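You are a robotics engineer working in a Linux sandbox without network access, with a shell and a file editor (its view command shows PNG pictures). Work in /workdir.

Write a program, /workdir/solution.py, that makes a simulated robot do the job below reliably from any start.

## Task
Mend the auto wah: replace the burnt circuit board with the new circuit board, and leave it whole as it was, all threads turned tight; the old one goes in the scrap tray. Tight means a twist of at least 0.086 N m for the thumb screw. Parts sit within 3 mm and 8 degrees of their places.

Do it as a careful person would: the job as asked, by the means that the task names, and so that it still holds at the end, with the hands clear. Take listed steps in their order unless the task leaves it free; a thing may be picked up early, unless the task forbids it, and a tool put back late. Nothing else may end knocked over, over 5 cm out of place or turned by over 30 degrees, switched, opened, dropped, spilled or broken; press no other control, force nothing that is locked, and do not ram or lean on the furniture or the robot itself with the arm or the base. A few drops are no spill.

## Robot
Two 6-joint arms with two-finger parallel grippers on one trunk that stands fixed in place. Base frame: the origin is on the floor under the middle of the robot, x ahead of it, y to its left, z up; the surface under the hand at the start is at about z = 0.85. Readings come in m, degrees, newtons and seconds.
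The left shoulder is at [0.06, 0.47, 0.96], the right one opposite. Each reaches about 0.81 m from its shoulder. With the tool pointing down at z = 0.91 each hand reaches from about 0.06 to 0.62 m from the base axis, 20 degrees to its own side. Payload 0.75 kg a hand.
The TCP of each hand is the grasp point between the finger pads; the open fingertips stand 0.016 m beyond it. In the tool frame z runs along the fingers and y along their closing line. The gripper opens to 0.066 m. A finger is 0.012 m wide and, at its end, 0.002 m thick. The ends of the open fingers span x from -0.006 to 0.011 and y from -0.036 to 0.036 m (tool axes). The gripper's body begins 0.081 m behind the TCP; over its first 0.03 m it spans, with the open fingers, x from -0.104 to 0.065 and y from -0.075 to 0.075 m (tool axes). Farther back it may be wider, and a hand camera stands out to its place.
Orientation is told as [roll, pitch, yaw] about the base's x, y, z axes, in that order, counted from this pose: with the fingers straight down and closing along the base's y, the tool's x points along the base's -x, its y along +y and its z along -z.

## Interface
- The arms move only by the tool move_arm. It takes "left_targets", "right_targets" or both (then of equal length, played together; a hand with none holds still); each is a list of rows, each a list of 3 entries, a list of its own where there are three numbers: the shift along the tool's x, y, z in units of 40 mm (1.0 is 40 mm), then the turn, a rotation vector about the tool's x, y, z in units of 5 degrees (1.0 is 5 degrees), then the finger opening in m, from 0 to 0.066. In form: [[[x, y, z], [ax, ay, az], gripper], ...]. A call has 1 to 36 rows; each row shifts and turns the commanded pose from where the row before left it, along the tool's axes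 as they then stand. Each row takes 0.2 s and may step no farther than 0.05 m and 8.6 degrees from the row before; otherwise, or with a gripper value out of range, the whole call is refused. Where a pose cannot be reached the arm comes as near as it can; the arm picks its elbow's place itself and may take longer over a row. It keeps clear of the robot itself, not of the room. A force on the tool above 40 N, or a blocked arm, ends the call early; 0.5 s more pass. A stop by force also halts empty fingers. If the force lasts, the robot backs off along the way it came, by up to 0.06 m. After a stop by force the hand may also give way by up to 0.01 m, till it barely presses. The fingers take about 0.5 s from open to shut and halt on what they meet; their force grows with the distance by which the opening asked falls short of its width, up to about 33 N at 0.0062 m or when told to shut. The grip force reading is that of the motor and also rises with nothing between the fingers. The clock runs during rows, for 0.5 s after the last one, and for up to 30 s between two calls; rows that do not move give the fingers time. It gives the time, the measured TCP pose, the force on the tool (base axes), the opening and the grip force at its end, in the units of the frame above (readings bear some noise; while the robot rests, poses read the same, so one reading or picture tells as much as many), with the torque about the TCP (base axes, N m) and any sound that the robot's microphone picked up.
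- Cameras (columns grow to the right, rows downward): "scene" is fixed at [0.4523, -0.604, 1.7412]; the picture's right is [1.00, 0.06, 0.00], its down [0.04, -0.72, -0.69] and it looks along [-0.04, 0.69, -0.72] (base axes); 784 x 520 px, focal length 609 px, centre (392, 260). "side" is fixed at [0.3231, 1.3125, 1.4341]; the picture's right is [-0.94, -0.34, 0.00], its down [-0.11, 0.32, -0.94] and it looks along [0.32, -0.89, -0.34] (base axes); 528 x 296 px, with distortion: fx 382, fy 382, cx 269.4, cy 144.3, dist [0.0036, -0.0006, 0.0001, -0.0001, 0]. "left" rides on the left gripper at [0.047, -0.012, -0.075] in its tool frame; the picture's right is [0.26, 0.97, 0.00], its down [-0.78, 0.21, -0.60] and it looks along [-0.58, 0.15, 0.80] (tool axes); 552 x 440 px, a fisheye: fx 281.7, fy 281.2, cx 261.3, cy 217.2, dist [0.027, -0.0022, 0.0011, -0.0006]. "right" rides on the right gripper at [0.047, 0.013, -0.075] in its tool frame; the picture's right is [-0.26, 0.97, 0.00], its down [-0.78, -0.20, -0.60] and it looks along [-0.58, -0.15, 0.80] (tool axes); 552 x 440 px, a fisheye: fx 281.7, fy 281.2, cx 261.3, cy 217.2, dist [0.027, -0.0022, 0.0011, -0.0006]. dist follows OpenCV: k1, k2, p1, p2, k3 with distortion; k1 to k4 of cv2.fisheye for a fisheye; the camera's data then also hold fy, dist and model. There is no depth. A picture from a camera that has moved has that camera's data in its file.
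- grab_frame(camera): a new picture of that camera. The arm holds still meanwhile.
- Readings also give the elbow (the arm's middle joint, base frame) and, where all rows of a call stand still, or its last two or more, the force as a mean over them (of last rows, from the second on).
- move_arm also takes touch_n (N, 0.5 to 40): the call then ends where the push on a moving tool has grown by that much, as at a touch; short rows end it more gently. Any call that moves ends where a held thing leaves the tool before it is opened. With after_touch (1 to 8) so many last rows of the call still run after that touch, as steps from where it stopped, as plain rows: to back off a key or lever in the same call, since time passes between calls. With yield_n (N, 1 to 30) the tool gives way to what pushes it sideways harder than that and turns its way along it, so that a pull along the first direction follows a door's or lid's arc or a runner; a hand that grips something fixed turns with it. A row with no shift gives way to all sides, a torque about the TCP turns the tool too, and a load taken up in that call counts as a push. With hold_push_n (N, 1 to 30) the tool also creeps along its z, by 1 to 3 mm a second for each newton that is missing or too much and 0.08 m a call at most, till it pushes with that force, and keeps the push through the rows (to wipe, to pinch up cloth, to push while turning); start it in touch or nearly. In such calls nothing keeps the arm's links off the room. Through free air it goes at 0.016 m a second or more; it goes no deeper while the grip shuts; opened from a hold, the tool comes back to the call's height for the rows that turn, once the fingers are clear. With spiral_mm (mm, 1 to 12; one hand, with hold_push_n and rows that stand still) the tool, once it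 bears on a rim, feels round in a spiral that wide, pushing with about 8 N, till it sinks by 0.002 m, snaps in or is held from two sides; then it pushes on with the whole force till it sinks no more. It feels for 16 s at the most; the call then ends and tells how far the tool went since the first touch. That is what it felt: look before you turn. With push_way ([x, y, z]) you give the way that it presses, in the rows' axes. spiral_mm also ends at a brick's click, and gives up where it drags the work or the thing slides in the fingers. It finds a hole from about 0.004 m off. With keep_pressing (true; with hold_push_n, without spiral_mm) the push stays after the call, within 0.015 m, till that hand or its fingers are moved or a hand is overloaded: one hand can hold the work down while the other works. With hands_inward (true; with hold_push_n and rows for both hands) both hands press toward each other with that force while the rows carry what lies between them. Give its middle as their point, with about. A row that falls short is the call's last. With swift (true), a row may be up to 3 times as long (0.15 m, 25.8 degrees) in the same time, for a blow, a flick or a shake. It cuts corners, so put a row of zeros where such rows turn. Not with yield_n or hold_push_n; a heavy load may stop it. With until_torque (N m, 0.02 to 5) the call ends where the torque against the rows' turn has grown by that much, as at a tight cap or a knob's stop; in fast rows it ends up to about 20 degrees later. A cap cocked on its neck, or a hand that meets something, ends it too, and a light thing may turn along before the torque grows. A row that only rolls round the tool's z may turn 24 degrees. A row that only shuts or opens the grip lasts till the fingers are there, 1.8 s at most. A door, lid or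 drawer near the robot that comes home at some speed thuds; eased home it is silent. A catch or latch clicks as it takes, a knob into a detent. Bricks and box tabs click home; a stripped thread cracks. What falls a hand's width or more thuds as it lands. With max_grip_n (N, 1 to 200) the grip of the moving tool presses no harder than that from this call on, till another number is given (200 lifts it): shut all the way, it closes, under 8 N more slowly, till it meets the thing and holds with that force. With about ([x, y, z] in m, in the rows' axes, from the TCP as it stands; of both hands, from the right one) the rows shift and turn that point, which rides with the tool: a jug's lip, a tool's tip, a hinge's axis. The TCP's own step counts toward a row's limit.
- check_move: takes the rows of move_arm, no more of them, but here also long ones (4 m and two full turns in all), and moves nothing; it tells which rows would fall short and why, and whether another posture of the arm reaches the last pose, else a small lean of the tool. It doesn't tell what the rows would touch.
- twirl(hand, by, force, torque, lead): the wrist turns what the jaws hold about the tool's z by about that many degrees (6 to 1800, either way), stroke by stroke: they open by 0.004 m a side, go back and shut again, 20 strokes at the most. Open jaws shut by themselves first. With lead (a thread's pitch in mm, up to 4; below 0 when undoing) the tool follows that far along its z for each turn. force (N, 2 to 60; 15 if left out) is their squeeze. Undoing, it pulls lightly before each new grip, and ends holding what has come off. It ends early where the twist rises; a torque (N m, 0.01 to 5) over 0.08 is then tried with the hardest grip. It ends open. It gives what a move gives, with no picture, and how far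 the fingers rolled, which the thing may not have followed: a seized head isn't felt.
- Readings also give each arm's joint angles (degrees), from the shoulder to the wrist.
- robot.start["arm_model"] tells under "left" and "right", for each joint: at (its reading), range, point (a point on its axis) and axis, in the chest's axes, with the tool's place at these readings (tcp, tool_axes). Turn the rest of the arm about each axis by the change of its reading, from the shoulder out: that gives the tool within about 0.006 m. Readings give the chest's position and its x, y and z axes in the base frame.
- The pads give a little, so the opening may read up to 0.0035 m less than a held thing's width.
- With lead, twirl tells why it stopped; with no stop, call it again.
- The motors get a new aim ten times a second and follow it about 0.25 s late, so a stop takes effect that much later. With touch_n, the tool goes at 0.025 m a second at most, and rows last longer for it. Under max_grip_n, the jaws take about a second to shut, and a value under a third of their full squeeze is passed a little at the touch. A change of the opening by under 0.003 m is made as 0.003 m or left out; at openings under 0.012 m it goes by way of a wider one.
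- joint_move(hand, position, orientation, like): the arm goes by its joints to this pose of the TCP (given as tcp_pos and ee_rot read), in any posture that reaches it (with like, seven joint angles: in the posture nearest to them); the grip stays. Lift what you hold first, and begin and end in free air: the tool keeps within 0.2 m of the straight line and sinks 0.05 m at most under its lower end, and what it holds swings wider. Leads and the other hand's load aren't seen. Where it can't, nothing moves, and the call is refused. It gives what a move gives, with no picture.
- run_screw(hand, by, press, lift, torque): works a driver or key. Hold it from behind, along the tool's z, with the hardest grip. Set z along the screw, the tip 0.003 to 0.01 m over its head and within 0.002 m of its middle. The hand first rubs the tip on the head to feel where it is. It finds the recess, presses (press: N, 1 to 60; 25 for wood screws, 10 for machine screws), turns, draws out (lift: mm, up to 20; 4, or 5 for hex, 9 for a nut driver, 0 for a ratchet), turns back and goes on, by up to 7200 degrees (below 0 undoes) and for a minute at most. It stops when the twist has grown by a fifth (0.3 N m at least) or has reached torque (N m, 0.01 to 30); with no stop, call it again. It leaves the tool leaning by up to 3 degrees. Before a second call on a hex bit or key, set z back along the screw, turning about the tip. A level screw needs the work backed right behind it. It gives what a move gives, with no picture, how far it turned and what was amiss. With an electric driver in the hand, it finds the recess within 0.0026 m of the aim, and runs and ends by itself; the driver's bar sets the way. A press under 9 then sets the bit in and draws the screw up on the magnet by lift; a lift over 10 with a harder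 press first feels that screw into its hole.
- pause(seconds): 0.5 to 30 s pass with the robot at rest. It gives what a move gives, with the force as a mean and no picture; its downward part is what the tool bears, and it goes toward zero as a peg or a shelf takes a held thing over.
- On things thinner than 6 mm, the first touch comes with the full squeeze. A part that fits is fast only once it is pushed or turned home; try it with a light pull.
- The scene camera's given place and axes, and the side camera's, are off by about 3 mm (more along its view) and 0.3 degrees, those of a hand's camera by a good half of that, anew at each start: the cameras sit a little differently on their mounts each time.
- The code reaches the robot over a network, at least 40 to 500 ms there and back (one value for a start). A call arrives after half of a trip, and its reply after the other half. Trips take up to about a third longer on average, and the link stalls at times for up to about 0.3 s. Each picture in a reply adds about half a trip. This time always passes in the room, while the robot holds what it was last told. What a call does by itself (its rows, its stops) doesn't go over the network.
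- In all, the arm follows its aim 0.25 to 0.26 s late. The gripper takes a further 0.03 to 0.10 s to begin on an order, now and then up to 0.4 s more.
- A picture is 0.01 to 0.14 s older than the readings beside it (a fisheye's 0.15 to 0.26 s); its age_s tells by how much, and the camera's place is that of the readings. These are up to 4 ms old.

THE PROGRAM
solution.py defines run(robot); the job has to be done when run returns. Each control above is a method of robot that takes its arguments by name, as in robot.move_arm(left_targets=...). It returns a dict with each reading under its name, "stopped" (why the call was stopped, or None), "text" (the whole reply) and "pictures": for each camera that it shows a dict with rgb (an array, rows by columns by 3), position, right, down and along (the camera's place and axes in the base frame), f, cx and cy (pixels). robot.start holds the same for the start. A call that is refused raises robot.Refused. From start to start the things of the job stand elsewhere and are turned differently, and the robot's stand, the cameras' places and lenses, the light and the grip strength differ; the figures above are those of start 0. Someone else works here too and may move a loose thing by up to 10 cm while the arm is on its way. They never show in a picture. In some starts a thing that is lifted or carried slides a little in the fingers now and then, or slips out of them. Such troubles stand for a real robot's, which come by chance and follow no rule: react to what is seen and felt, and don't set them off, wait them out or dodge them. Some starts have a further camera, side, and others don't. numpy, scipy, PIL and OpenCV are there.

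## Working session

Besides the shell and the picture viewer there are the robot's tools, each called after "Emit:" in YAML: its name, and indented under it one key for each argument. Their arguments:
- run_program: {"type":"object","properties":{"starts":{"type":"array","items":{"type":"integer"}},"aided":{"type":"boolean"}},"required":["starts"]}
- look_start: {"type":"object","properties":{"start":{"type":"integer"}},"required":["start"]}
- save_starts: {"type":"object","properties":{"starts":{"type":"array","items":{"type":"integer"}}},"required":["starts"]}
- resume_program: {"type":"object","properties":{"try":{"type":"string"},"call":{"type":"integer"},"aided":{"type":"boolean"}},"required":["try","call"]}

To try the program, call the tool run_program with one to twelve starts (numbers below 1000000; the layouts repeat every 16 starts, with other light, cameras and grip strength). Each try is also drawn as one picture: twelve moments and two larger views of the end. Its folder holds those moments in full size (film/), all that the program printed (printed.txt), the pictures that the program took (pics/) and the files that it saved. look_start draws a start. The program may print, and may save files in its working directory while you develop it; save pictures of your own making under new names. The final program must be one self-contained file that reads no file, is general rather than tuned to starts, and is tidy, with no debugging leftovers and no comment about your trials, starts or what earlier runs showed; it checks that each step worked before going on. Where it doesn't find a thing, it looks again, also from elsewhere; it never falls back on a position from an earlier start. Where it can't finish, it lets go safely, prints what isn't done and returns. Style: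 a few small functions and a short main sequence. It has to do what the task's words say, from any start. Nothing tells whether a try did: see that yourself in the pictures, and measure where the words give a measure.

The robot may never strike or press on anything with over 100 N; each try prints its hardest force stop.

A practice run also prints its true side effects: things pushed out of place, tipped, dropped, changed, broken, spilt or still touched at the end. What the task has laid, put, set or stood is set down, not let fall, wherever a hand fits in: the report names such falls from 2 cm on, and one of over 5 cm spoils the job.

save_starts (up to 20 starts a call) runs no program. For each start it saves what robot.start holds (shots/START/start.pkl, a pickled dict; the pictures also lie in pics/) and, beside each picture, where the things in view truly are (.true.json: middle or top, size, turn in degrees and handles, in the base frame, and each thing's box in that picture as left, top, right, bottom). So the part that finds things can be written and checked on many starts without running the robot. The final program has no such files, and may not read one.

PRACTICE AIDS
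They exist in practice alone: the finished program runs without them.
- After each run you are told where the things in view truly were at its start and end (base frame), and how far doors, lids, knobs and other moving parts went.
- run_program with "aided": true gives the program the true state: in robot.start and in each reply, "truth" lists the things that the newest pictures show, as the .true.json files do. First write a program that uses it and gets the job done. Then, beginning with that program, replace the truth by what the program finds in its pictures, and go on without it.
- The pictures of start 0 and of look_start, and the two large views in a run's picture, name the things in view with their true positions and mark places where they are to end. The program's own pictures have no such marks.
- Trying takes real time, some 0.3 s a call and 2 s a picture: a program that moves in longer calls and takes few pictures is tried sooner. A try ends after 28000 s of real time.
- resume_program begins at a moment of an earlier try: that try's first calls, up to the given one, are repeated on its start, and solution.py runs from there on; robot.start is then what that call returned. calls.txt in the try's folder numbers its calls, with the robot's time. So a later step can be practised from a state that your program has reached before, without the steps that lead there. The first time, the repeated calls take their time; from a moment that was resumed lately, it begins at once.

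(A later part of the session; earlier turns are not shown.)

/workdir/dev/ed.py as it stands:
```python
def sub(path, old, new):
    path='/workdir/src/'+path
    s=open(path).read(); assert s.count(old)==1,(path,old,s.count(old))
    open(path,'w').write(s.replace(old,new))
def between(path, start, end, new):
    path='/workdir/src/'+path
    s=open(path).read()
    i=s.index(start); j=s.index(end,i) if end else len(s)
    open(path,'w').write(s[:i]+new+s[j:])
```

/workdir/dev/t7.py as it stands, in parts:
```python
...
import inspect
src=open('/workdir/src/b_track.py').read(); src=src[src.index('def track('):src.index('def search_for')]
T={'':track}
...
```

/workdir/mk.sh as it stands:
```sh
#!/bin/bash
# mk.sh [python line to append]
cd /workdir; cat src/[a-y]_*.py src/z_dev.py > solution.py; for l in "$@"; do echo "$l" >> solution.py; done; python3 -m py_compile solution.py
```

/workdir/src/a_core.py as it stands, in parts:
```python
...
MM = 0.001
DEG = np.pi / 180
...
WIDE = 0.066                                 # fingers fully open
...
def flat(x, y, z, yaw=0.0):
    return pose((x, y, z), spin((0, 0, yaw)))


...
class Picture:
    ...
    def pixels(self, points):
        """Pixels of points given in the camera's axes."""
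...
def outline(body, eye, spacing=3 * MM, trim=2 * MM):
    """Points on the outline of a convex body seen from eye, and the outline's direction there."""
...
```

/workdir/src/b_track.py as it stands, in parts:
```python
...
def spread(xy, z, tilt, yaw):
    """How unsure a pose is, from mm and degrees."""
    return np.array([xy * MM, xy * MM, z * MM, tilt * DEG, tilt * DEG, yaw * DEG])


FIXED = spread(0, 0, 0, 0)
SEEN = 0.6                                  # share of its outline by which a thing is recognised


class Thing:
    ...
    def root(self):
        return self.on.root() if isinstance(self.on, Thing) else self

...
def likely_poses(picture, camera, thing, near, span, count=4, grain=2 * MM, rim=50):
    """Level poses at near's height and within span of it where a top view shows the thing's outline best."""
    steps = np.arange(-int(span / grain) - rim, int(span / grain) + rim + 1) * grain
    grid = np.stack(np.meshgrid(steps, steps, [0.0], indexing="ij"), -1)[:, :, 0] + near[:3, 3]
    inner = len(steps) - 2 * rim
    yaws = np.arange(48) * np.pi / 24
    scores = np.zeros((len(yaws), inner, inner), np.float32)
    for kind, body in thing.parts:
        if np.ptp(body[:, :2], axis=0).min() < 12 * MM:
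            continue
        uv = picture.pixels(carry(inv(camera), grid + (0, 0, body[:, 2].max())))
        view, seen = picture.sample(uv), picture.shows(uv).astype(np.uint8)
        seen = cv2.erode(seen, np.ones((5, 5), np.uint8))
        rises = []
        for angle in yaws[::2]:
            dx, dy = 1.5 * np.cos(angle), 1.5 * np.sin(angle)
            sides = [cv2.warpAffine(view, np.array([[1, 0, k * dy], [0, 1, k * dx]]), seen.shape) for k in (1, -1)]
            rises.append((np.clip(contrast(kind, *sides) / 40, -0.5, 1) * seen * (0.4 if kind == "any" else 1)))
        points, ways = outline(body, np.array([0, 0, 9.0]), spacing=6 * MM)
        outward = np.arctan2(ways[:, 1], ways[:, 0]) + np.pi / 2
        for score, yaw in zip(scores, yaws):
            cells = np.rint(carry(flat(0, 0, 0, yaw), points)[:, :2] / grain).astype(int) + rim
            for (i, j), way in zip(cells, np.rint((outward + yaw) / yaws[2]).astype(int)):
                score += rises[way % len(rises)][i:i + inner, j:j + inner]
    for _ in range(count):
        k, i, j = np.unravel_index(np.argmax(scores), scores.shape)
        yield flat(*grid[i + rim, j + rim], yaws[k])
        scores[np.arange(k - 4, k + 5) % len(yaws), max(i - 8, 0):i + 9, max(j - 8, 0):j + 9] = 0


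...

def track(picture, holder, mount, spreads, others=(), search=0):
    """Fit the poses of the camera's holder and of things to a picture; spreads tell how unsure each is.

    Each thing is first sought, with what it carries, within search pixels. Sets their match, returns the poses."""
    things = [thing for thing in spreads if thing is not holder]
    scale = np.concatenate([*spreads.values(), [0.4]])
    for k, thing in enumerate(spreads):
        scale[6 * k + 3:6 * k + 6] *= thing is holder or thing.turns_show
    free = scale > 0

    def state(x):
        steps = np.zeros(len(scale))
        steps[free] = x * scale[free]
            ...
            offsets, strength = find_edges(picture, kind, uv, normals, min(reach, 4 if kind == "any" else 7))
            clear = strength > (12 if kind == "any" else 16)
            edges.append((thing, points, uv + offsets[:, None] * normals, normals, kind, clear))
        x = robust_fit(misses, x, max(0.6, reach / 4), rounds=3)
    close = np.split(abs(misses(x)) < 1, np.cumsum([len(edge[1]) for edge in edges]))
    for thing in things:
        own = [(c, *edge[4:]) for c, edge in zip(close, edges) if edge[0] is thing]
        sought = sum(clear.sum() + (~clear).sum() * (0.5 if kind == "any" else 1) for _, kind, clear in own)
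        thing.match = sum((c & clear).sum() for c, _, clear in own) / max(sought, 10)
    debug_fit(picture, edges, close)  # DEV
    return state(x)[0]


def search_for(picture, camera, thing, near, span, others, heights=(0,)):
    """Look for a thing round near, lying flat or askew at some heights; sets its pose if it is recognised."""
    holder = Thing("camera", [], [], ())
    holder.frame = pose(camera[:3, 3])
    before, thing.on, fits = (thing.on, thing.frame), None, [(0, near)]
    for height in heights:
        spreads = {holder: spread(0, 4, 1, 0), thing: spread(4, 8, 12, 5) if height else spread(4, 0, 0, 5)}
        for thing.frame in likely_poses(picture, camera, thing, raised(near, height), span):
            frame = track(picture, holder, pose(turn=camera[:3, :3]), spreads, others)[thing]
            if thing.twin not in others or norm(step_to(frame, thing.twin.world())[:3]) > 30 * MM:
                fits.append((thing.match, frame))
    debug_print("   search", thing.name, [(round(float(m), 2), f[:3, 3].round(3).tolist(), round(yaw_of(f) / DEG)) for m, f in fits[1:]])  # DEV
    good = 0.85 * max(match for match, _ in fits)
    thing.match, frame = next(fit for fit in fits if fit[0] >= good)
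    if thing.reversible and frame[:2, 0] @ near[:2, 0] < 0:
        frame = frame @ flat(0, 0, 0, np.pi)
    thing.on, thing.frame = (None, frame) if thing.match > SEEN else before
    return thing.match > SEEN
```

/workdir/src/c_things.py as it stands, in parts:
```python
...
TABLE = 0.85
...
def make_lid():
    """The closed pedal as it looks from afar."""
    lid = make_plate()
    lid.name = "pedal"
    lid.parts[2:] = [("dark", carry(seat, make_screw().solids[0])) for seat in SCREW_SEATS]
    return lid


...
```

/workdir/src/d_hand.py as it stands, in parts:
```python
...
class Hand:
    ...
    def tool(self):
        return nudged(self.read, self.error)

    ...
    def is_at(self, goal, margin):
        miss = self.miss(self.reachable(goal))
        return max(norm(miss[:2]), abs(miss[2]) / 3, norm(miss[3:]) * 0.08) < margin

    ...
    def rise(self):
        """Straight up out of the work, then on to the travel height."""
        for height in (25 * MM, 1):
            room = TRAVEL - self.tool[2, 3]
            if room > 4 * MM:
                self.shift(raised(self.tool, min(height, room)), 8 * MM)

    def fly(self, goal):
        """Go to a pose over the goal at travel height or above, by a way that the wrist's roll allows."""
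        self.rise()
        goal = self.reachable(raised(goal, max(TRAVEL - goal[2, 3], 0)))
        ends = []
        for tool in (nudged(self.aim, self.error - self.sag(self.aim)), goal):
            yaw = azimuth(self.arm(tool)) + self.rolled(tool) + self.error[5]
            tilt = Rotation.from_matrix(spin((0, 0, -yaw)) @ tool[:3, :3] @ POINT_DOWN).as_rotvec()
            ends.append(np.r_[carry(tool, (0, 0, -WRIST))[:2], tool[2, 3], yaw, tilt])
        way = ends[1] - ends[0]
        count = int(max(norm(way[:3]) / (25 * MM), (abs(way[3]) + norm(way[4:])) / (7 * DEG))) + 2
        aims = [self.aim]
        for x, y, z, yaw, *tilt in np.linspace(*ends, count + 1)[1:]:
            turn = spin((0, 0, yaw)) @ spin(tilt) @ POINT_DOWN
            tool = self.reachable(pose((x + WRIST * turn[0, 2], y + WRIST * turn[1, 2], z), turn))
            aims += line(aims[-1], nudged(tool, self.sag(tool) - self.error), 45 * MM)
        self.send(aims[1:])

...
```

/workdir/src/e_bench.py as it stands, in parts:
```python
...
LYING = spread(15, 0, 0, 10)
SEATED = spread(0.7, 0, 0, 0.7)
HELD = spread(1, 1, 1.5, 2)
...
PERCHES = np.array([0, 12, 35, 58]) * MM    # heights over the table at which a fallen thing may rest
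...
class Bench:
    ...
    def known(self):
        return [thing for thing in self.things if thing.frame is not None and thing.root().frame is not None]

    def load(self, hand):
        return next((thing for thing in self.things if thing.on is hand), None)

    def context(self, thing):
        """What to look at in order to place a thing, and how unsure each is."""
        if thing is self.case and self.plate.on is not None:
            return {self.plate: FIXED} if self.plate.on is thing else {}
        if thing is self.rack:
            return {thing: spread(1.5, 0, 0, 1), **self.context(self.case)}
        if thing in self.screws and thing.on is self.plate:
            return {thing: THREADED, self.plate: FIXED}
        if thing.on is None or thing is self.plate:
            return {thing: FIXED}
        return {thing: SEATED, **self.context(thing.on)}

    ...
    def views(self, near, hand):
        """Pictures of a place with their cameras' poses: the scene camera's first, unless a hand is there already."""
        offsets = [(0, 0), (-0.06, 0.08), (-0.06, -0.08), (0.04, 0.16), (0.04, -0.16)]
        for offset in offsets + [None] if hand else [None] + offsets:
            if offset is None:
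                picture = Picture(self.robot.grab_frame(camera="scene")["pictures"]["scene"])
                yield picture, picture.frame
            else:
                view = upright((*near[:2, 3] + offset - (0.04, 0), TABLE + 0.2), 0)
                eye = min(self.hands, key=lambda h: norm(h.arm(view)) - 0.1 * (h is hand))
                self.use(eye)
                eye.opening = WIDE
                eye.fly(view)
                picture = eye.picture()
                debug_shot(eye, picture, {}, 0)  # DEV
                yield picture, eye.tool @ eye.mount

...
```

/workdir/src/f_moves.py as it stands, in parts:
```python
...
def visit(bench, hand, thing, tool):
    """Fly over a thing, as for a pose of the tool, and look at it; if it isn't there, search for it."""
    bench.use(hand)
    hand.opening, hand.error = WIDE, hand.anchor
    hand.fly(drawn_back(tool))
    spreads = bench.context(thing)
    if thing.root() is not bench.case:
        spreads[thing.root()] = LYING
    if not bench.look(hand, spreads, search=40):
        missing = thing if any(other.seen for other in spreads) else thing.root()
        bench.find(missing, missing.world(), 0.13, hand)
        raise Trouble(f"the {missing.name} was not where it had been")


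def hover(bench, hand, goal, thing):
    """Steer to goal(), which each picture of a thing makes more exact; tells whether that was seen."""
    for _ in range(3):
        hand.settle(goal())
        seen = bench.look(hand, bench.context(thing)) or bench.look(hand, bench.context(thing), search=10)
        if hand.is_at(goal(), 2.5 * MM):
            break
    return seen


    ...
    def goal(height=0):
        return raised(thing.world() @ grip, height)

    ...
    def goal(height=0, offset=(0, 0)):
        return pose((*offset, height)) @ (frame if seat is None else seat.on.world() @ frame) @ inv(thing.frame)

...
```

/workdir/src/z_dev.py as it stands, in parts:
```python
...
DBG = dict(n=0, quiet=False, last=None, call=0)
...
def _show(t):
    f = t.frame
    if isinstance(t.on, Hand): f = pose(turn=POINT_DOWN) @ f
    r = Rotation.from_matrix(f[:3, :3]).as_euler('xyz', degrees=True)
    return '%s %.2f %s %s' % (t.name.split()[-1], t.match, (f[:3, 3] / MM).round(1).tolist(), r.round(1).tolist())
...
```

```bash
cd /workdir; cp -r src src_old7; cat > dev/e1.py <<'E'
exec(open('/workdir/dev/ed.py').read())
sub('b_track.py','''def track(picture, holder, mount, spreads, others=(), search=0):
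    """Fit the poses of the camera's holder and of things to a picture; spreads tell how unsure each is.

    Each thing is first sought, with what it carries, within search pixels. Sets their match, returns the poses."""
''','''def track(picture, holder, mount, spreads, others=(), search=0, least=10):
    """Fit the poses of the camera's holder and of things to a picture; spreads tell how unsure each is.

    Each thing is first sought, with what it carries, within search pixels. Returns the poses and sets each
    thing's match, for which at least so many points of its outline have to be in view."""
''')
sub('b_track.py','/ max(sought, 10)','/ max(sought, least)')
sub('b_track.py','''    before, thing.on, fits = (thing.on, thing.frame), None, [(0, near)]
''','''    before, thing.on, fits = (thing.on, thing.frame), None, [(0, near)]
    least = 0.6 * sum(len(outline(body, OVERHEAD)[0]) for _, body in thing.parts + thing.flanks)
''')
sub('b_track.py','spreads, others)[thing]','spreads, others, least=least)[thing]')
sub('b_track.py','outline(body, np.array([0, 0, 9.0]), spacing','outline(body, OVERHEAD, spacing')
sub('b_track.py','''FIXED = spread(0, 0, 0, 0)
''','''FIXED = spread(0, 0, 0, 0)
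OVERHEAD = np.array([0, 0, 9.0])            # an eye far over a thing
''')
sub('d_hand.py','''by a way that the wrist's roll allows."""
        self.rise()
''','''by a way that the wrist's roll allows."""
        self.rise()
        self.opening = WIDE if self.opening else 0
''')
sub('e_bench.py','''                eye.opening = WIDE
''','')
sub('f_moves.py','hand.opening, hand.error = WIDE, hand.anchor','hand.error = hand.anchor')
sub('f_moves.py','''        if hand.is_at(goal(), 2.5 * MM):
            break
''','''        if not seen or hand.is_at(goal(), 2.5 * MM):
            break
''')
E
python3 dev/e1.py; cat > dev/t2.py <<'E'
exec(open('/workdir/dev/rep.py').read())
DBG['quiet']=False; DBG['log']=sys.stdout
for i in (48,50,51):
    DBG['quiet']=True
    b,h,p,sp,s=load('031_start78',i)
    DBG['quiet']=False
    t=b.battery
    others=[o for o in b.known() if o is not t]
    t0=time.time()
    print(search_for(p,h.tool@h.mount,t,flat(0.415,0.106,TABLE),0.13,others,PERCHES), _show(t), time.time()-t0)
for t in (b.battery,b.plate,b.old,b.new,b.tray,b.case,b.screws[0],make_lid()): print(t.name,[len(outline(body, OVERHEAD)[0]) for _, body in t.parts + t.flanks])
E
python3 dev/t2.py; ls dev
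```

```text
   search battery [(0.0, [0.427, 0.114, 0.85], -172), (0.0, [0.431, 0.114, 0.85], 7), (0.11, [0.405, 0.109, 0.85], -159), (0.02, [0.414, 0.112, 0.85], 22), (0.0, [0.421, 0.114, 0.862], -172), (0.0, [0.425, 0.114, 0.862], 0), (0.11, [0.405, 0.11, 0.864], -166), (0.11, [0.404, 0.108, 0.863], 22), (0.85, [0.417, 0.11, 0.888], 6), (0.88, [0.413, 0.109, 0.889], -175), (0.26, [0.4, 0.147, 0.89], -11), (0.66, [0.398, 0.109, 0.904], 5), (0.73, [0.407, 0.108, 0.909], 6), (0.76, [0.402, 0.108, 0.91], -174), (0.55, [0.387, 0.095, 0.918], -90), (0.3, [0.394, 0.099, 0.902], 66)]
True battery 0.85 [417.4, 109.9, 887.7] [-9.1, -7.7, 5.9] 0.5620784759521484
   search battery [(0.13, [0.435, 0.109, 0.85], -172), (0.21, [0.433, 0.091, 0.85], -177), (0.0, [0.433, 0.11, 0.85], 7), (0.0, [0.435, 0.092, 0.85], 0), (0.0, [0.423, 0.11, 0.862], -172), (0.0, [0.427, 0.112, 0.862], 7), (0.32, [0.43, 0.096, 0.863], -2), (0.15, [0.406, 0.154, 0.864], 157), (0.93, [0.416, 0.111, 0.892], 6), (0.9, [0.413, 0.111, 0.89], -174), (0.38, [0.396, 0.151, 0.883], 165), (0.38, [0.401, 0.15, 0.885], -13), (0.94, [0.41, 0.111, 0.896], 6), (0.87, [0.406, 0.111, 0.896], -174), (0.34, [0.386, 0.154, 0.914], 140), (0.3, [0.399, 0.146, 0.912], -157)]
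True battery 0.93 [416.1, 111.1, 891.6] [-2.3, -4.6, 6.4] 0.6094655990600586
   search battery [(0.0, [0.421, 0.114, 0.85], -172), (0.04, [0.431, 0.116, 0.85], 7), (0.0, [0.413, 0.114, 0.85], 7), (0.08, [0.405, 0.162, 0.85], 7), (0.0, [0.419, 0.112, 0.862], -172), (0.0, [0.423, 0.112, 0.862], 7), (0.08, [0.405, 0.11, 0.862], 7), (0.0, [0.401, 0.112, 0.862], 180), (0.97, [0.414, 0.108, 0.889], 6), (0.92, [0.41, 0.107, 0.889], -174), (0.29, [0.417, 0.103, 0.886], 33), (0.25, [0.406, 0.137, 0.887], 82), (0.82, [0.409, 0.106, 0.904], -175), (0.6, [0.407, 0.101, 0.915], 5), (0.45, [0.416, 0.097, 0.913], 98), (0.23, [0.398, 0.131, 0.911], 104)]
True battery 0.97 [413.7, 107.7, 888.7] [-11.5, 0.7, 5.9] 0.5954916477203369
battery [44, 44]
back plate [62, 140, 12, 12]
burnt board [100, 28, 10, 10, 10, 10, 10, 10, 10, 10]
new board [100, 28, 10, 10, 10, 10, 10, 10, 10, 10]
scrap tray [174]
case [130, 16, 16]
thumb screw [28]
pedal [62, 140, 32, 32]
b1.py
b2.py
b3.py
b4.py
b5.py
base.py
batlist.pkl
c.png
c2.png
crop.py
e1.py
e2.py
e3.py
e4.py
e5.py
e6.py
e7.py
ed.py
exp_arm.py
exp_arm2.py
exp_bat.py
exp_screw.py
final_v1.py
fing.pkl
fing.py
fr.py
fr2.py
fr3.py
geo.py
hist.py
hole.py
lag.py
lag2.py
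lagdata.pkl
lagdata.py
lagplot.py
lagplot2.py
lagplot3.py
lagplot4.py
lay.py
lib.py
margins.py
multi.py
rack.py
rack2.py
rack3.py
rackc.pkl
racko.pkl
rec.py
rec2.py
rec3.py
rep.py
scenes0.png
scenes1.png
scenes2.png
scenes3.png
screwtruth.py
sheet.py
show.py
sum.sh
t1.py
t10.py
t2.py
t3.py
t4.py
t5.py
t6.py
t7.py
t8.py
t9.py
t_bat.py
t_bat2.py
t_bat3.py
t_bat4.py
t_bat5.py
t_bat6.py
t_bat7.py
t_bat8.py
t_find.py
t_plan.py
t_scr.py
t_screw.py
t_thread.py
t_tray.py
tops.py
```

```bash
cd /workdir; ./mk.sh "RESUME=('031_start78',375)" "STOP='fit the new'"
```

```text
(no output)
```

Emit:
resume_program:
  try: "031_start78"
  call: 375
  aided: true

```text
start 78: the program crashed; ended at 489 s after 0 calls; force stops 0; side effects: none; picture: runs/032_start78/film.png
truly, at the start (base frame, m): new circuit board middle [0.348, -0.027, 0.859], turned 30.0 degrees; back plate middle [0.41, 0.12, 0.912], turned -90.0 degrees; thumb screw middle [0.41, 0.171, 0.91], turned -90.0 degrees; thumb screw middle [0.41, 0.069, 0.91], turned -90.0 degrees; wah scrap top [0.51, -0.081, 0.854], turned -120.0 degrees; wah pedal case middle [0.41, 0.12, 0.883], turned -90.0 degrees; scrap tray middle [0.51, -0.081, 0.864], turned -120.0 degrees; nine-volt battery middle [0.635, -0.015, 0.874], turned -117.0 degrees; test button middle [0.664, 0.212, 0.887], slid to -0.0 (shut 0.0, open 0.004); nine-volt battery middle [0.65, 0.08, 0.874], turned -98.0 degrees
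truly, at the end (base frame, m): new circuit board middle [0.348, -0.027, 0.859], turned 30.0 degrees; blue battery middle [0.411, 0.105, 0.898], turned -86.0 degrees; back plate middle [0.411, 0.298, 0.857], turned -89.0 degrees; thumb screw middle [0.335, 0.142, 0.865], turned 28.0 degrees; thumb screw middle [0.335, 0.097, 0.865], turned -12.0 degrees; burnt circuit board middle [0.409, 0.12, 0.893], turned -90.0 degrees; wah scrap top [0.51, -0.081, 0.854], turned -120.0 degrees; wah pedal case middle [0.409, 0.12, 0.883], turned -90.0 degrees; scrap tray middle [0.51, -0.081, 0.864], turned -120.0 degrees; nine-volt battery middle [0.65, 0.08, 0.874], turned -98.0 degrees; nine-volt battery middle [0.635, -0.015, 0.874], turned -117.0 degrees; test button middle [0.664, 0.212, 0.887], slid to -0.0 (shut 0.0, open 0.004); battery tester middle [0.68, 0.19, 0.865], turned -90.0 degrees; nine-volt battery middle [0.695, 0.045, 0.874], turned -56.0 degrees; spare pickup middle [0.669, -0.118, 0.859], turned -70.0 degrees; tip tinner tin lid middle [0.64, 0.38, 0.865], turned -90.0 degrees
truly, parts that move: test button slides from 0 (shut) to 4 (open) mm: -0 at the start, -0 to -0 on the way, -0 at the end
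Traceback (most recent call last):
  File "solution.py", line 1198, in run
    debug_resume(bench, to_do)  # DEV
    ~~~~~~~~~~~~^^^^^^^^^^^^^^
  File "solution.py", line 1288, in debug_resume
    left, DBG['n'], state = pickle.load(open('/workdir/runs/%s/ckpt%04d.pkl' % RESUME, 'rb'))
                                        ~~~~^^^^^^^^^^^^^^^^^^^^^^^^^^^^^^^^^^^^^^^^^^^^^^^^
FileNotFoundError: [Errno 2] No such file or directory: '/workdir/runs/031_start78/ckpt0375.pkl'
```

```bash
cd /workdir; ls runs/031_start78 | grep ckpt; ls -la runs/031_start78 | head -20; du -sh runs; df -h /workdir | tail -1
```

```text
ckpt0007.pkl
ckpt0100.pkl
ckpt0156.pkl
ckpt0249.pkl
ckpt0308.pkl
ckpt0352.pkl
ckpt0376.pkl
ckpt0388.pkl
ckpt0414.pkl
ckpt0425.pkl
ckpt0432.pkl
ckpt0439.pkl
ckpt0446.pkl
ckpt0447.pkl
total 28848
drwxr-xr-x   4 agent agent    4096 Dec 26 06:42 .
drwxr-xr-x 111 agent agent    4096 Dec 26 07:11 ..
-rw-r--r--   1 agent agent    9212 Jan  1  1970 calls.txt
-rw-r--r--   1 agent agent   11959 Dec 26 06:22 ckpt0007.pkl
-rw-r--r--   1 agent agent   12111 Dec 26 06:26 ckpt0100.pkl
-rw-r--r--   1 agent agent   12123 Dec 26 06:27 ckpt0156.pkl
-rw-r--r--   1 agent agent   12266 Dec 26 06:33 ckpt0249.pkl
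-rw-r--r--   1 agent agent   12284 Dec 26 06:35 ckpt0308.pkl
-rw-r--r--   1 agent agent   12837 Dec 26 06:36 ckpt0352.pkl
-rw-r--r--   1 agent agent   13023 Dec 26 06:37 ckpt0376.pkl
-rw-r--r--   1 agent agent   12929 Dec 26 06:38 ckpt0388.pkl
-rw-r--r--   1 agent agent   13015 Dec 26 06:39 ckpt0414.pkl
-rw-r--r--   1 agent agent   12926 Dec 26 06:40 ckpt0425.pkl
-rw-r--r--   1 agent agent   12928 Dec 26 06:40 ckpt0432.pkl
-rw-r--r--   1 agent agent   12270 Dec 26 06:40 ckpt0439.pkl
-rw-r--r--   1 agent agent   11817 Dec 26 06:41 ckpt0446.pkl
-rw-r--r--   1 agent agent   11817 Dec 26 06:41 ckpt0447.pkl
drwxr-xr-x   2 agent agent    4096 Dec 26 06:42 film
-rw-r--r--   1 agent agent 1404655 Jan  1  1970 film.png
8.9G	runs
/dev/vda        252G   11G   71G  13% /
```

```bash
cd /workdir; ./mk.sh "RESUME=('031_start78',376)" "STOP='fit the new'"
```

```text
(no output)
```

Emit:
resume_program:
  try: "031_start78"
  call: 376
  aided: true

```text
start 78: the program ran to its end; ended at 601 s after 98 calls; force stops 0; side effects: none; picture: runs/033_start78/film.png
truly, at the start (base frame, m): new circuit board middle [0.348, -0.027, 0.859], turned 30.0 degrees; back plate middle [0.41, 0.12, 0.912], turned -90.0 degrees; thumb screw middle [0.41, 0.171, 0.91], turned -90.0 degrees; thumb screw middle [0.41, 0.069, 0.91], turned -90.0 degrees; wah scrap top [0.51, -0.081, 0.854], turned -120.0 degrees; wah pedal case middle [0.41, 0.12, 0.883], turned -90.0 degrees; scrap tray middle [0.51, -0.081, 0.864], turned -120.0 degrees; nine-volt battery middle [0.635, -0.015, 0.874], turned -117.0 degrees; test button middle [0.664, 0.212, 0.887], slid to -0.0 (shut 0.0, open 0.004); nine-volt battery middle [0.65, 0.08, 0.874], turned -98.0 degrees
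truly, at the end (base frame, m): new circuit board middle [0.348, -0.027, 0.859], turned 30.0 degrees; blue battery middle [0.516, 0.266, 0.858], turned -91.0 degrees; back plate middle [0.411, 0.298, 0.857], turned -89.0 degrees; thumb screw middle [0.335, 0.142, 0.865], turned 28.0 degrees; burnt circuit board middle [0.52, 0.374, 0.859], turned -90.0 degrees; wah scrap top [0.51, -0.081, 0.854], turned -120.0 degrees; wah pedal case middle [0.409, 0.121, 0.883], turned -90.0 degrees; guitar pick middle [0.596, 0.427, 0.851], turned 21.0 degrees; guitar pick middle [0.612, 0.48, 0.851], turned -16.0 degrees; tip tinner tin lid middle [0.64, 0.38, 0.865], turned -90.0 degrees; tip tinner tin middle [0.64, 0.38, 0.857], turned -90.0 degrees; old tone pot middle [0.674, 0.47, 0.875], turned -90.0 degrees; soldering jig middle [0.68, 0.5, 0.865], turned -90.0 degrees; jack socket middle [0.676, 0.53, 0.883], turned -90.0 degrees
truly, parts that move: test button slides from 0 (shut) to 4 (open) mm: -0 at the start, -0 to -0 on the way, -0 at the end
Not done: fit the new board, put the battery back, put the back plate on, put the first screw back, put the second screw back, tighten the first screw, tighten the second screw, put the burnt board in the scrap tray.
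```

```bash
cd /workdir; cut -c1-260 runs/033_start78/log.txt | head -60
```

```text
   mount left [ 0.0474 -0.0131 -0.0771] 1.0
   mount right [ 0.045   0.0135 -0.0748] 0.9705882352941176
   SHOT 48 #381 left
   search battery [(0.0, [0.426, 0.114, 0.85], -172), (0.0, [0.43, 0.114, 0.85], 7), (0.02, [0.413, 0.112, 0.85], 22), (0.11, [0.404, 0.107, 0.85], -160), (0.0, [0.426, 0.114, 0.862], 0), (0.0, [0.422, 0.114, 0.862], 180), (0.08, [0.405, 0.109, 0.863], -158), 
   PLAN battery left yaw 0 lean 0 to None [0.518  0.2683 0.85  ] 0 cost 0.38
   LOOK 49 #384 left [ 0.2 -0.4 -0.2 -2.8  0.2  3.8] battery 0.80 [418.5, 110.3, 887.2] [-3.1, -8.6, 5.4]
   miss [-0.8  0.1 -7.   0.8  1.  -0.3] bias [ 0.1 -1.  -0.3  0.4  0.5  0.1] 
   miss [-0.6  0.5 -2.7  0.2  0.2 -0. ] bias [-0.  -0.9 -1.6  0.4  0.5  0.1] 
   LOOK 50 #388 left [ 0.9  1.3  0.1 -2.8  0.1  4.3] battery 0.73 [418.5, 110.3, 887.2] [-3.1, -8.6, 5.4]
   glide -1.0,-1.1,-12.0/0.0 -1.0,-1.4,-9.9/0.8 -1.2,-0.6,-7.4/1.2 -0.3,-0.1,-4.6/1.4 0.5,0.7,-1.2/1.0 0.9,0.3,-0.0/1.0 rot [0.2 0.2 0.1]
   LOOK 51 #395 left [ 0.7  1.   0.2 -2.8  0.1  4.3] battery 0.63 [418.5, 110.3, 887.2] [-3.1, -8.6, 5.4]
   glide 1.1,0.4,-11.8/0.0 0.8,0.9,-9.2/0.2 0.7,0.2,-6.5/0.5 -0.0,0.8,-3.6/0.4 -0.5,-0.4,-0.2/0.0 rot [0.3 0.3 0. ]
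#400 gripped left t=512.7 tool [0.4172 0.1113 0.9072] [-0.7, -9.0, 0.5] F [0.7, -2.1, 3.3] T [0.1, 0.07, 0.04] gap 0.0252 33.3 
   miss [ 0.  -0.4  1.  -0.2 -0.  -0.2] bias [-0.  -1.  -1.2  0.4  0.5 -0. ] 
   miss [-0.3 -0.4  0.2  0.  -0.  -0.2] bias [-0.1 -1.1 -1.2  0.4  0.5 -0.1] 
   miss [-0.3  0.1  0.7  0.  -0.1  0. ] bias [-0.2 -1.1 -1.   0.4  0.5 -0.1] 
   SHOT 52 #406 left
   load battery 0.86 [-3.4, 0.1, -17.1] [1.5, 0.1, 0.7] [0.86]
   miss [-0.8  1.7 -0.9  0.3  0.2  0.2] bias [-0.4 -0.3 -1.3  0.5  0.5 -0. ] 
   glide -0.8,1.7,-14.9/0.0 -0.4,1.1,-11.6/-0.3 0.6,0.3,-8.4/-0.5 -0.7,-0.6,-5.6/-0.5 -0.6,-0.6,-1.9/-1.2 -0.1,-0.6,0.1/-1.3 rot [0.4 0.2 0.1]
   glide! 0.0,0.0,-20.0/0.0 -0.3,0.1,-18.1/0.8 0.1,0.0,-15.5/0.9 0.2,-0.2,-12.9/1.0 0.2,0.0,-11.9/2.7 0.0,0.0,-11.9/5.4 -0.3,0.1,-11.9/8.1 rot [ 0.1  0.3 -0.3]
   DOWN at [ 0.4  0.5 -0.2 -0.5 -0.5  0.2]
   miss [ 1.   0.2  0.5  0.1 -0.2  0.4] bias [-0.1 -0.2 -1.1  0.5  0.5  0.1] 
   miss [ 0.3 -0.2  0.8 -0.  -0.1  0. ] bias [-0.  -0.3 -0.9  0.5  0.4  0.1] 
   LOOK 53 #423 left [ 0.8  0.9  2.2 -2.8 -0.4  4.1] battery 0.97 [517.7, 268.8, 850.0] [0.0, 0.0, -0.5]
   TRUE blue battery [0.516, 0.266, 0.858] -91.0 0 [0.85, 0.867]
   TRUE wah pedal case [0.409, 0.121, 0.883] -90.0 0 [0.858, 0.908]
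=== STEP take out the burnt board #424 t=540
   PLAN burnt board left yaw 90 lean 0 to None [0.518  0.3733 0.85  ] 0 cost 11.65
   miss [ 0.  -0.3  1.1 -0.  -0.  -0.1] bias [-0.  -0.4 -0.5  0.5  0.4  0.1] 
   miss [-0.3  0.3  1.2 -0.1 -0.1 -0.1] bias [-0.1 -0.3 -0.1  0.4  0.4  0.1] 
   LOOK 54 #429 left [-0.1 -1.5 -0.3 -2.9 -0.   3.5] board 0.96 [-0.1, 0.5, -24.0] [0.0, 0.0, -0.3] | case 0.94 [413.0, 123.3, 908.0] [0.0, 0.0, 0.1]
   miss [-0.7 -0.3 -1.9  0.1  0.2 -0.3] bias [-0.3 -0.4 -0.9  0.5  0.5 -0.1] 
   miss [ 0.  -0.6 -1.5  0.2  0.3 -0. ] bias [-0.3 -0.6 -1.4  0.5  0.6 -0.1] 
   LOOK 55 #433 left [ 0.3 -0.9 -0.6 -2.8 -0.1  4. ] board 0.95 [-0.0, 0.5, -24.0] [0.0, 0.0, -0.3] | case 0.92 [413.0, 123.3, 908.0] [0.0, 0.0, 0.1]
   glide -0.4,-1.3,-10.4/0.0 0.9,-0.8,-7.4/-0.2 0.7,-0.3,-4.1/-1.0 -0.1,0.3,-0.3/-2.2 rot [-0.1 -0.3 -0.1]
   LOOK 56 #438 left [ 0.5 -0.7 -0.8 -2.8 -0.1  4.1] board 0.91 [-0.1, 0.6, -24.0] [0.0, 0.0, -0.3] | case 0.79 [413.0, 123.3, 908.0] [0.0, 0.0, 0.1]
   glide -0.6,0.3,-11.9/0.0 -1.2,0.9,-10.8/1.9 0.5,-0.5,-6.4/0.5 -0.4,0.3,-5.3/2.1 0.2,0.5,-2.6/2.4 -0.3,0.9,0.3/2.1 rot [ 0.2 -0.1 -0.1]
#444 gripped left t=563.8 tool [0.4137 0.1501 0.9049] [0.2, -2.5, 85.9] F [3.5, -1.4, 8.5] T [0.16, 0.03, 0.02] gap 0.0186 33.4 
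   miss [ 0.6  0.4  0.1  0.  -0.2  0. ] bias [-0.1 -0.5 -1.4  0.5  0.6 -0.1] 
   miss [-0.5 -0.   1.8 -0.1 -0.  -0. ] bias [-0.3 -0.5 -0.7  0.5  0.6 -0.1] 
   miss [-0.5  0.5  0.2 -0.  -0.1  0.1] bias [-0.4 -0.3 -0.6  0.5  0.5 -0. ] 
   SHOT 57 #450 left
   load board 0.92 [-26.3, -0.9, -23.0] [4.1, 0.3, -87.3] [0.92]
   miss [0.7 3.7 1.2 0.4 0.3 0. ] bias [-0.2  2.1 -0.2  0.6  0.5 -0. ] 
   miss [ 2.3 -0.3  1.4 -0.4 -0.3 -0. ] bias [ 0.9  2.   0.3  0.7  0.4 -0.1] 
   glide 2.3,-0.3,-12.6/0.0 1.6,-0.5,-12.2/2.1 0.5,-0.2,-9.2/1.6 -1.1,0.1,-6.2/1.4 -2.8,0.3,-5.8/4.0 -2.1,0.0,-3.1/4.3 -0.0,-0.4,0.7/3.5 rot [-0.5  0.2 -0.1]
   glide! 0.0,0.0,-20.0/0.0 -0.2,0.3,-17.7/0.4 -0.5,0.2,-15.5/0.9 -0.1,0.1,-12.4/0.5 -0.4,0.3,-11.8/2.6 -0.8,0.3,-11.5/5.0 -1.4,0.1,-10.8/7.0 rot [ 0.   0.6 -0. ]
   DOWN at [ 1.4  0.3 -1.9  0.5 -0.8  0.1]
   miss [-0.3  0.2 -0.2 -0.  -0.1  0.1] bias [ 0.8  2.   0.3  0.7  0.4 -0. ] 
   miss [0.  0.1 0.7 0.  0.  0. ] bias [ 0.8  2.1  0.5  0.7  0.4 -0. ] 
   LOOK 58 #469 left [ 0.5 -0.9  1.5 -2.9 -1.1  3.2] board 0.83 [519.2, 373.5, 850.0] [0.0, 0.0, -0.8]
   TRUE burnt circuit board [0.52, 0.374, 0.859] -90.0 0 [0.85, 0.868]
=== STEP fit the new board #470 t=593
   miss [-1.2  0.1  1.1  0.1 -0.2  0. ] bias [ 0.3  2.1  0.9  0.7  0.3 -0. ] 
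   miss [-1.2 -1.   0.5  0.   0.1 -0. ] bias [-0.2  1.7  1.   0.7  0.3 -0. ] 
   TRUE new circuit board [0.348, -0.027, 0.859] 30.0 0 [0.85, 0.868]
   TRUE blue battery [0.516, 0.266, 0.858] -91.0 0 [0.85, 0.867]
   TRUE back plate [0.411, 0.298, 0.857] -89.0 0 [0.85, 0.864]
   TRUE thumb screw [0.335, 0.142, 0.865] 28.0 0 [0.854, 0.876]
```

```bash
cd /workdir; cat > dev/e1.py <<'E'
exec(open('/workdir/dev/ed.py').read())
sub('e_bench.py','''            return {thing: FIXED}
        return {thing: SEATED''','''            return {thing: FIXED if thing.frame[2, 2] > np.cos(DEG) else ASKEW}
        return {thing: SEATED''')
sub('e_bench.py','''SEATED = spread''','''ASKEW = spread(0, 2, 4, 0)
SEATED = spread''')
sub('f_moves.py','''        spreads[thing.root()] = LYING
''','''        spreads[thing.root()] = spreads[thing.root()] + LYING
''')
E
python3 dev/e1.py; ./mk.sh "RESUME=('031_start78',376)" "STOP='take out the burnt'"
```

```text
(no output)
```

Emit:
resume_program:
  try: "031_start78"
  call: 376
  aided: true

```text
start 78: the program ran to its end; ended at 552 s after 57 calls; force stops 0; side effects: none; picture: runs/034_start78/film.png
truly, at the start (base frame, m): new circuit board middle [0.348, -0.027, 0.859], turned 30.0 degrees; back plate middle [0.41, 0.12, 0.912], turned -90.0 degrees; thumb screw middle [0.41, 0.171, 0.91], turned -90.0 degrees; thumb screw middle [0.41, 0.069, 0.91], turned -90.0 degrees; wah scrap top [0.51, -0.081, 0.854], turned -120.0 degrees; wah pedal case middle [0.41, 0.12, 0.883], turned -90.0 degrees; scrap tray middle [0.51, -0.081, 0.864], turned -120.0 degrees; nine-volt battery middle [0.635, -0.015, 0.874], turned -117.0 degrees; test button middle [0.664, 0.212, 0.887], slid to -0.0 (shut 0.0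, open 0.004); nine-volt battery middle [0.65, 0.08, 0.874], turned -98.0 degrees
truly, at the end (base frame, m): new circuit board middle [0.348, -0.027, 0.859], turned 30.0 degrees; blue battery middle [0.515, 0.263, 0.858], turned -90.0 degrees; back plate middle [0.411, 0.298, 0.857], turned -89.0 degrees; thumb screw middle [0.335, 0.142, 0.865], turned 28.0 degrees; burnt circuit board middle [0.409, 0.12, 0.893], turned -90.0 degrees; wah scrap top [0.51, -0.081, 0.854], turned -120.0 degrees; wah pedal case middle [0.409, 0.12, 0.883], turned -90.0 degrees; guitar pick middle [0.596, 0.427, 0.851], turned 21.0 degrees; guitar pick middle [0.612, 0.48, 0.851], turned -16.0 degrees; tip tinner tin lid middle [0.64, 0.38, 0.865], turned -90.0 degrees; tip tinner tin middle [0.64, 0.38, 0.857], turned -90.0 degrees; old tone pot middle [0.674, 0.47, 0.875], turned -90.0 degrees; soldering jig middle [0.68, 0.5, 0.865], turned -90.0 degrees; jack socket middle [0.676, 0.53, 0.883], turned -90.0 degrees
truly, parts that move: test button slides from 0 (shut) to 4 (open) mm: -0 at the start, -0 to -0 on the way, -0 at the end
Not done: take out the burnt board, fit the new board, put the battery back, put the back plate on, put the first screw back, put the second screw back, tighten the first screw, tighten the second screw, put the burnt board in the scrap tray.
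```

```bash
cd /workdir; cut -c1-260 runs/034_start78/log.txt | head -30
```

```text
   mount left [ 0.0474 -0.0131 -0.0771] 1.0
   mount right [ 0.045   0.0135 -0.0748] 0.9705882352941176
   SHOT 48 #381 left
   search battery [(0.0, [0.428, 0.114, 0.85], -172), (0.0, [0.43, 0.114, 0.85], 7), (0.02, [0.413, 0.112, 0.85], 22), (0.02, [0.409, 0.11, 0.85], -158), (0.0, [0.426, 0.114, 0.862], 0), (0.0, [0.422, 0.114, 0.862], 180), (0.06, [0.406, 0.109, 0.863], -158), (
   PLAN battery left yaw 0 lean 0 to None [0.518  0.2683 0.85  ] 0 cost 0.38
   LOOK 49 #384 left [ 0.3 -0.4 -0.3 -3.   0.3  3.8] battery 0.82 [417.9, 109.6, 886.8] [-3.2, -6.3, 5.1]
   miss [-1.4  0.4 -7.1  0.6  1.  -0.5] bias [-0.1 -0.9 -0.3  0.2  0.4 -0. ] 
   miss [ 0.2  0.9 -3.1  0.5  0.5  0. ] bias [-0.  -0.7 -1.8  0.5  0.6 -0. ] 
   LOOK 50 #388 left [ 1.2  0.5 -0.2 -3.   0.3  4. ] battery 0.70 [417.9, 109.6, 886.7] [-3.1, -5.2, 5.0]
   glide -0.6,-0.1,-13.0/0.0 -0.4,-0.2,-10.8/0.8 -0.3,-0.1,-7.8/0.8 -0.0,-0.1,-5.0/1.0 -0.3,0.2,-1.4/0.4 -0.0,-0.1,-0.2/0.6 rot [ 0.7  1.6 -0.1]
   LOOK 51 #395 left [ 3.4  3.9 -1.3 -2.9  0.2  3.6] battery 0.86 [417.7, 109.7, 888.8] [-13.8, -2.7, 4.7]
   glide -2.2,-3.3,-8.8/0.0 -1.5,-2.5,-6.5/0.7 -1.7,-2.2,-3.1/0.2 -1.1,-1.5,-0.9/1.0 -1.1,-1.0,0.9/-0.0 rot [-10.5   3.5   0.4]
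#400 gripped left t=512.7 tool [0.4181 0.1124 0.9083] [-0.7, -7.1, -0.6] F [2.7, -1.7, 5.6] T [0.21, 0.12, 0.01] gap 0.0252 33.4 
   miss [ 0.4  0.4  1.6 -0.1 -0.4 -0.1] bias [ 0.  -0.6 -1.2  0.4  0.4 -0.1] 
   miss [-0.4 -0.3 -0.  -0.1  0.1 -0.1] bias [-0.1 -0.6 -1.2  0.4  0.4 -0.1] 
   miss [-0.4 -0.5 -0.  -0.   0.1  0.1] bias [-0.2 -0.8 -1.2  0.4  0.5 -0.1] 
   SHOT 52 #406 left
   load battery 0.95 [-2.3, -0.2, -18.5] [-0.1, 3.6, -0.2] [0.65, 0.95]
   miss [ 0.2 -0.1 -8.1  0.4  1.4 -0.3] bias [ 0.  -0.9 -5.7  0.6  1.  -0.1] 
   glide 0.2,-0.1,-22.1/0.0 0.7,-0.1,-19.0/-0.1 0.2,0.4,-18.7/2.3 -1.0,0.7,-18.3/4.9 -1.1,0.9,-14.3/3.9 -0.4,0.2,-11.4/4.0 -0.4,0.3,-8.3/3.9 0.7,-0.2,-5.5/4.1 0.8,-0.2,-1.9/3.1 0.2,0.1,-1.0/3.7 -0.2,0.1,0.5/3.2 rot [0.9 1.4 0. ]
   glide! 0.0,0.0,-20.0/0.0 -0.7,0.1,-18.2/0.9 -0.3,0.1,-14.9/0.3 -0.0,-0.1,-12.8/0.9 -0.0,-0.1,-10.2/1.0 -0.6,0.0,-10.0/3.5 -1.1,0.3,-9.7/5.9 rot [0.2 0.5 0.2]
   DOWN at [ 1.3 -0.4 -2.8 -1.1 -1.9 -0.2]
   miss [ 1.4  0.6  4.7  0.1 -0.6 -0.1] bias [ 0.5 -0.7 -2.7  0.6  0.7 -0.1] 
   miss [ 0.   0.1  2.2  0.  -0.1  0.5] bias [ 0.5 -0.6 -1.7  0.6  0.7  0.1] 
   LOOK 53 #428 left [ 3.7  3.8  2.7 -3.  -0.3  3.7] battery 0.99 [519.2, 268.6, 850.0] [0.0, 0.0, 0.0]
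   TRUE blue battery [0.515, 0.263, 0.858] -90.0 0 [0.85, 0.867]
   TRUE wah pedal case [0.409, 0.12, 0.883] -90.0 0 [0.858, 0.908]
=== STEP take out the burnt board #429 t=544
   miss [-0.7  0.8  1.7 -0.1 -0.1 -0.2] bias [ 0.3 -0.4 -1.1  0.6  0.7  0. ] 
   miss [-0.5  0.9 -0.3  0.1 -0.4 -0.1] bias [ 0.1 -0.  -1.1  0.6  0.5 -0. ] 
```

```bash
cd /workdir; ./mk.sh
```

```text
(no output)
```

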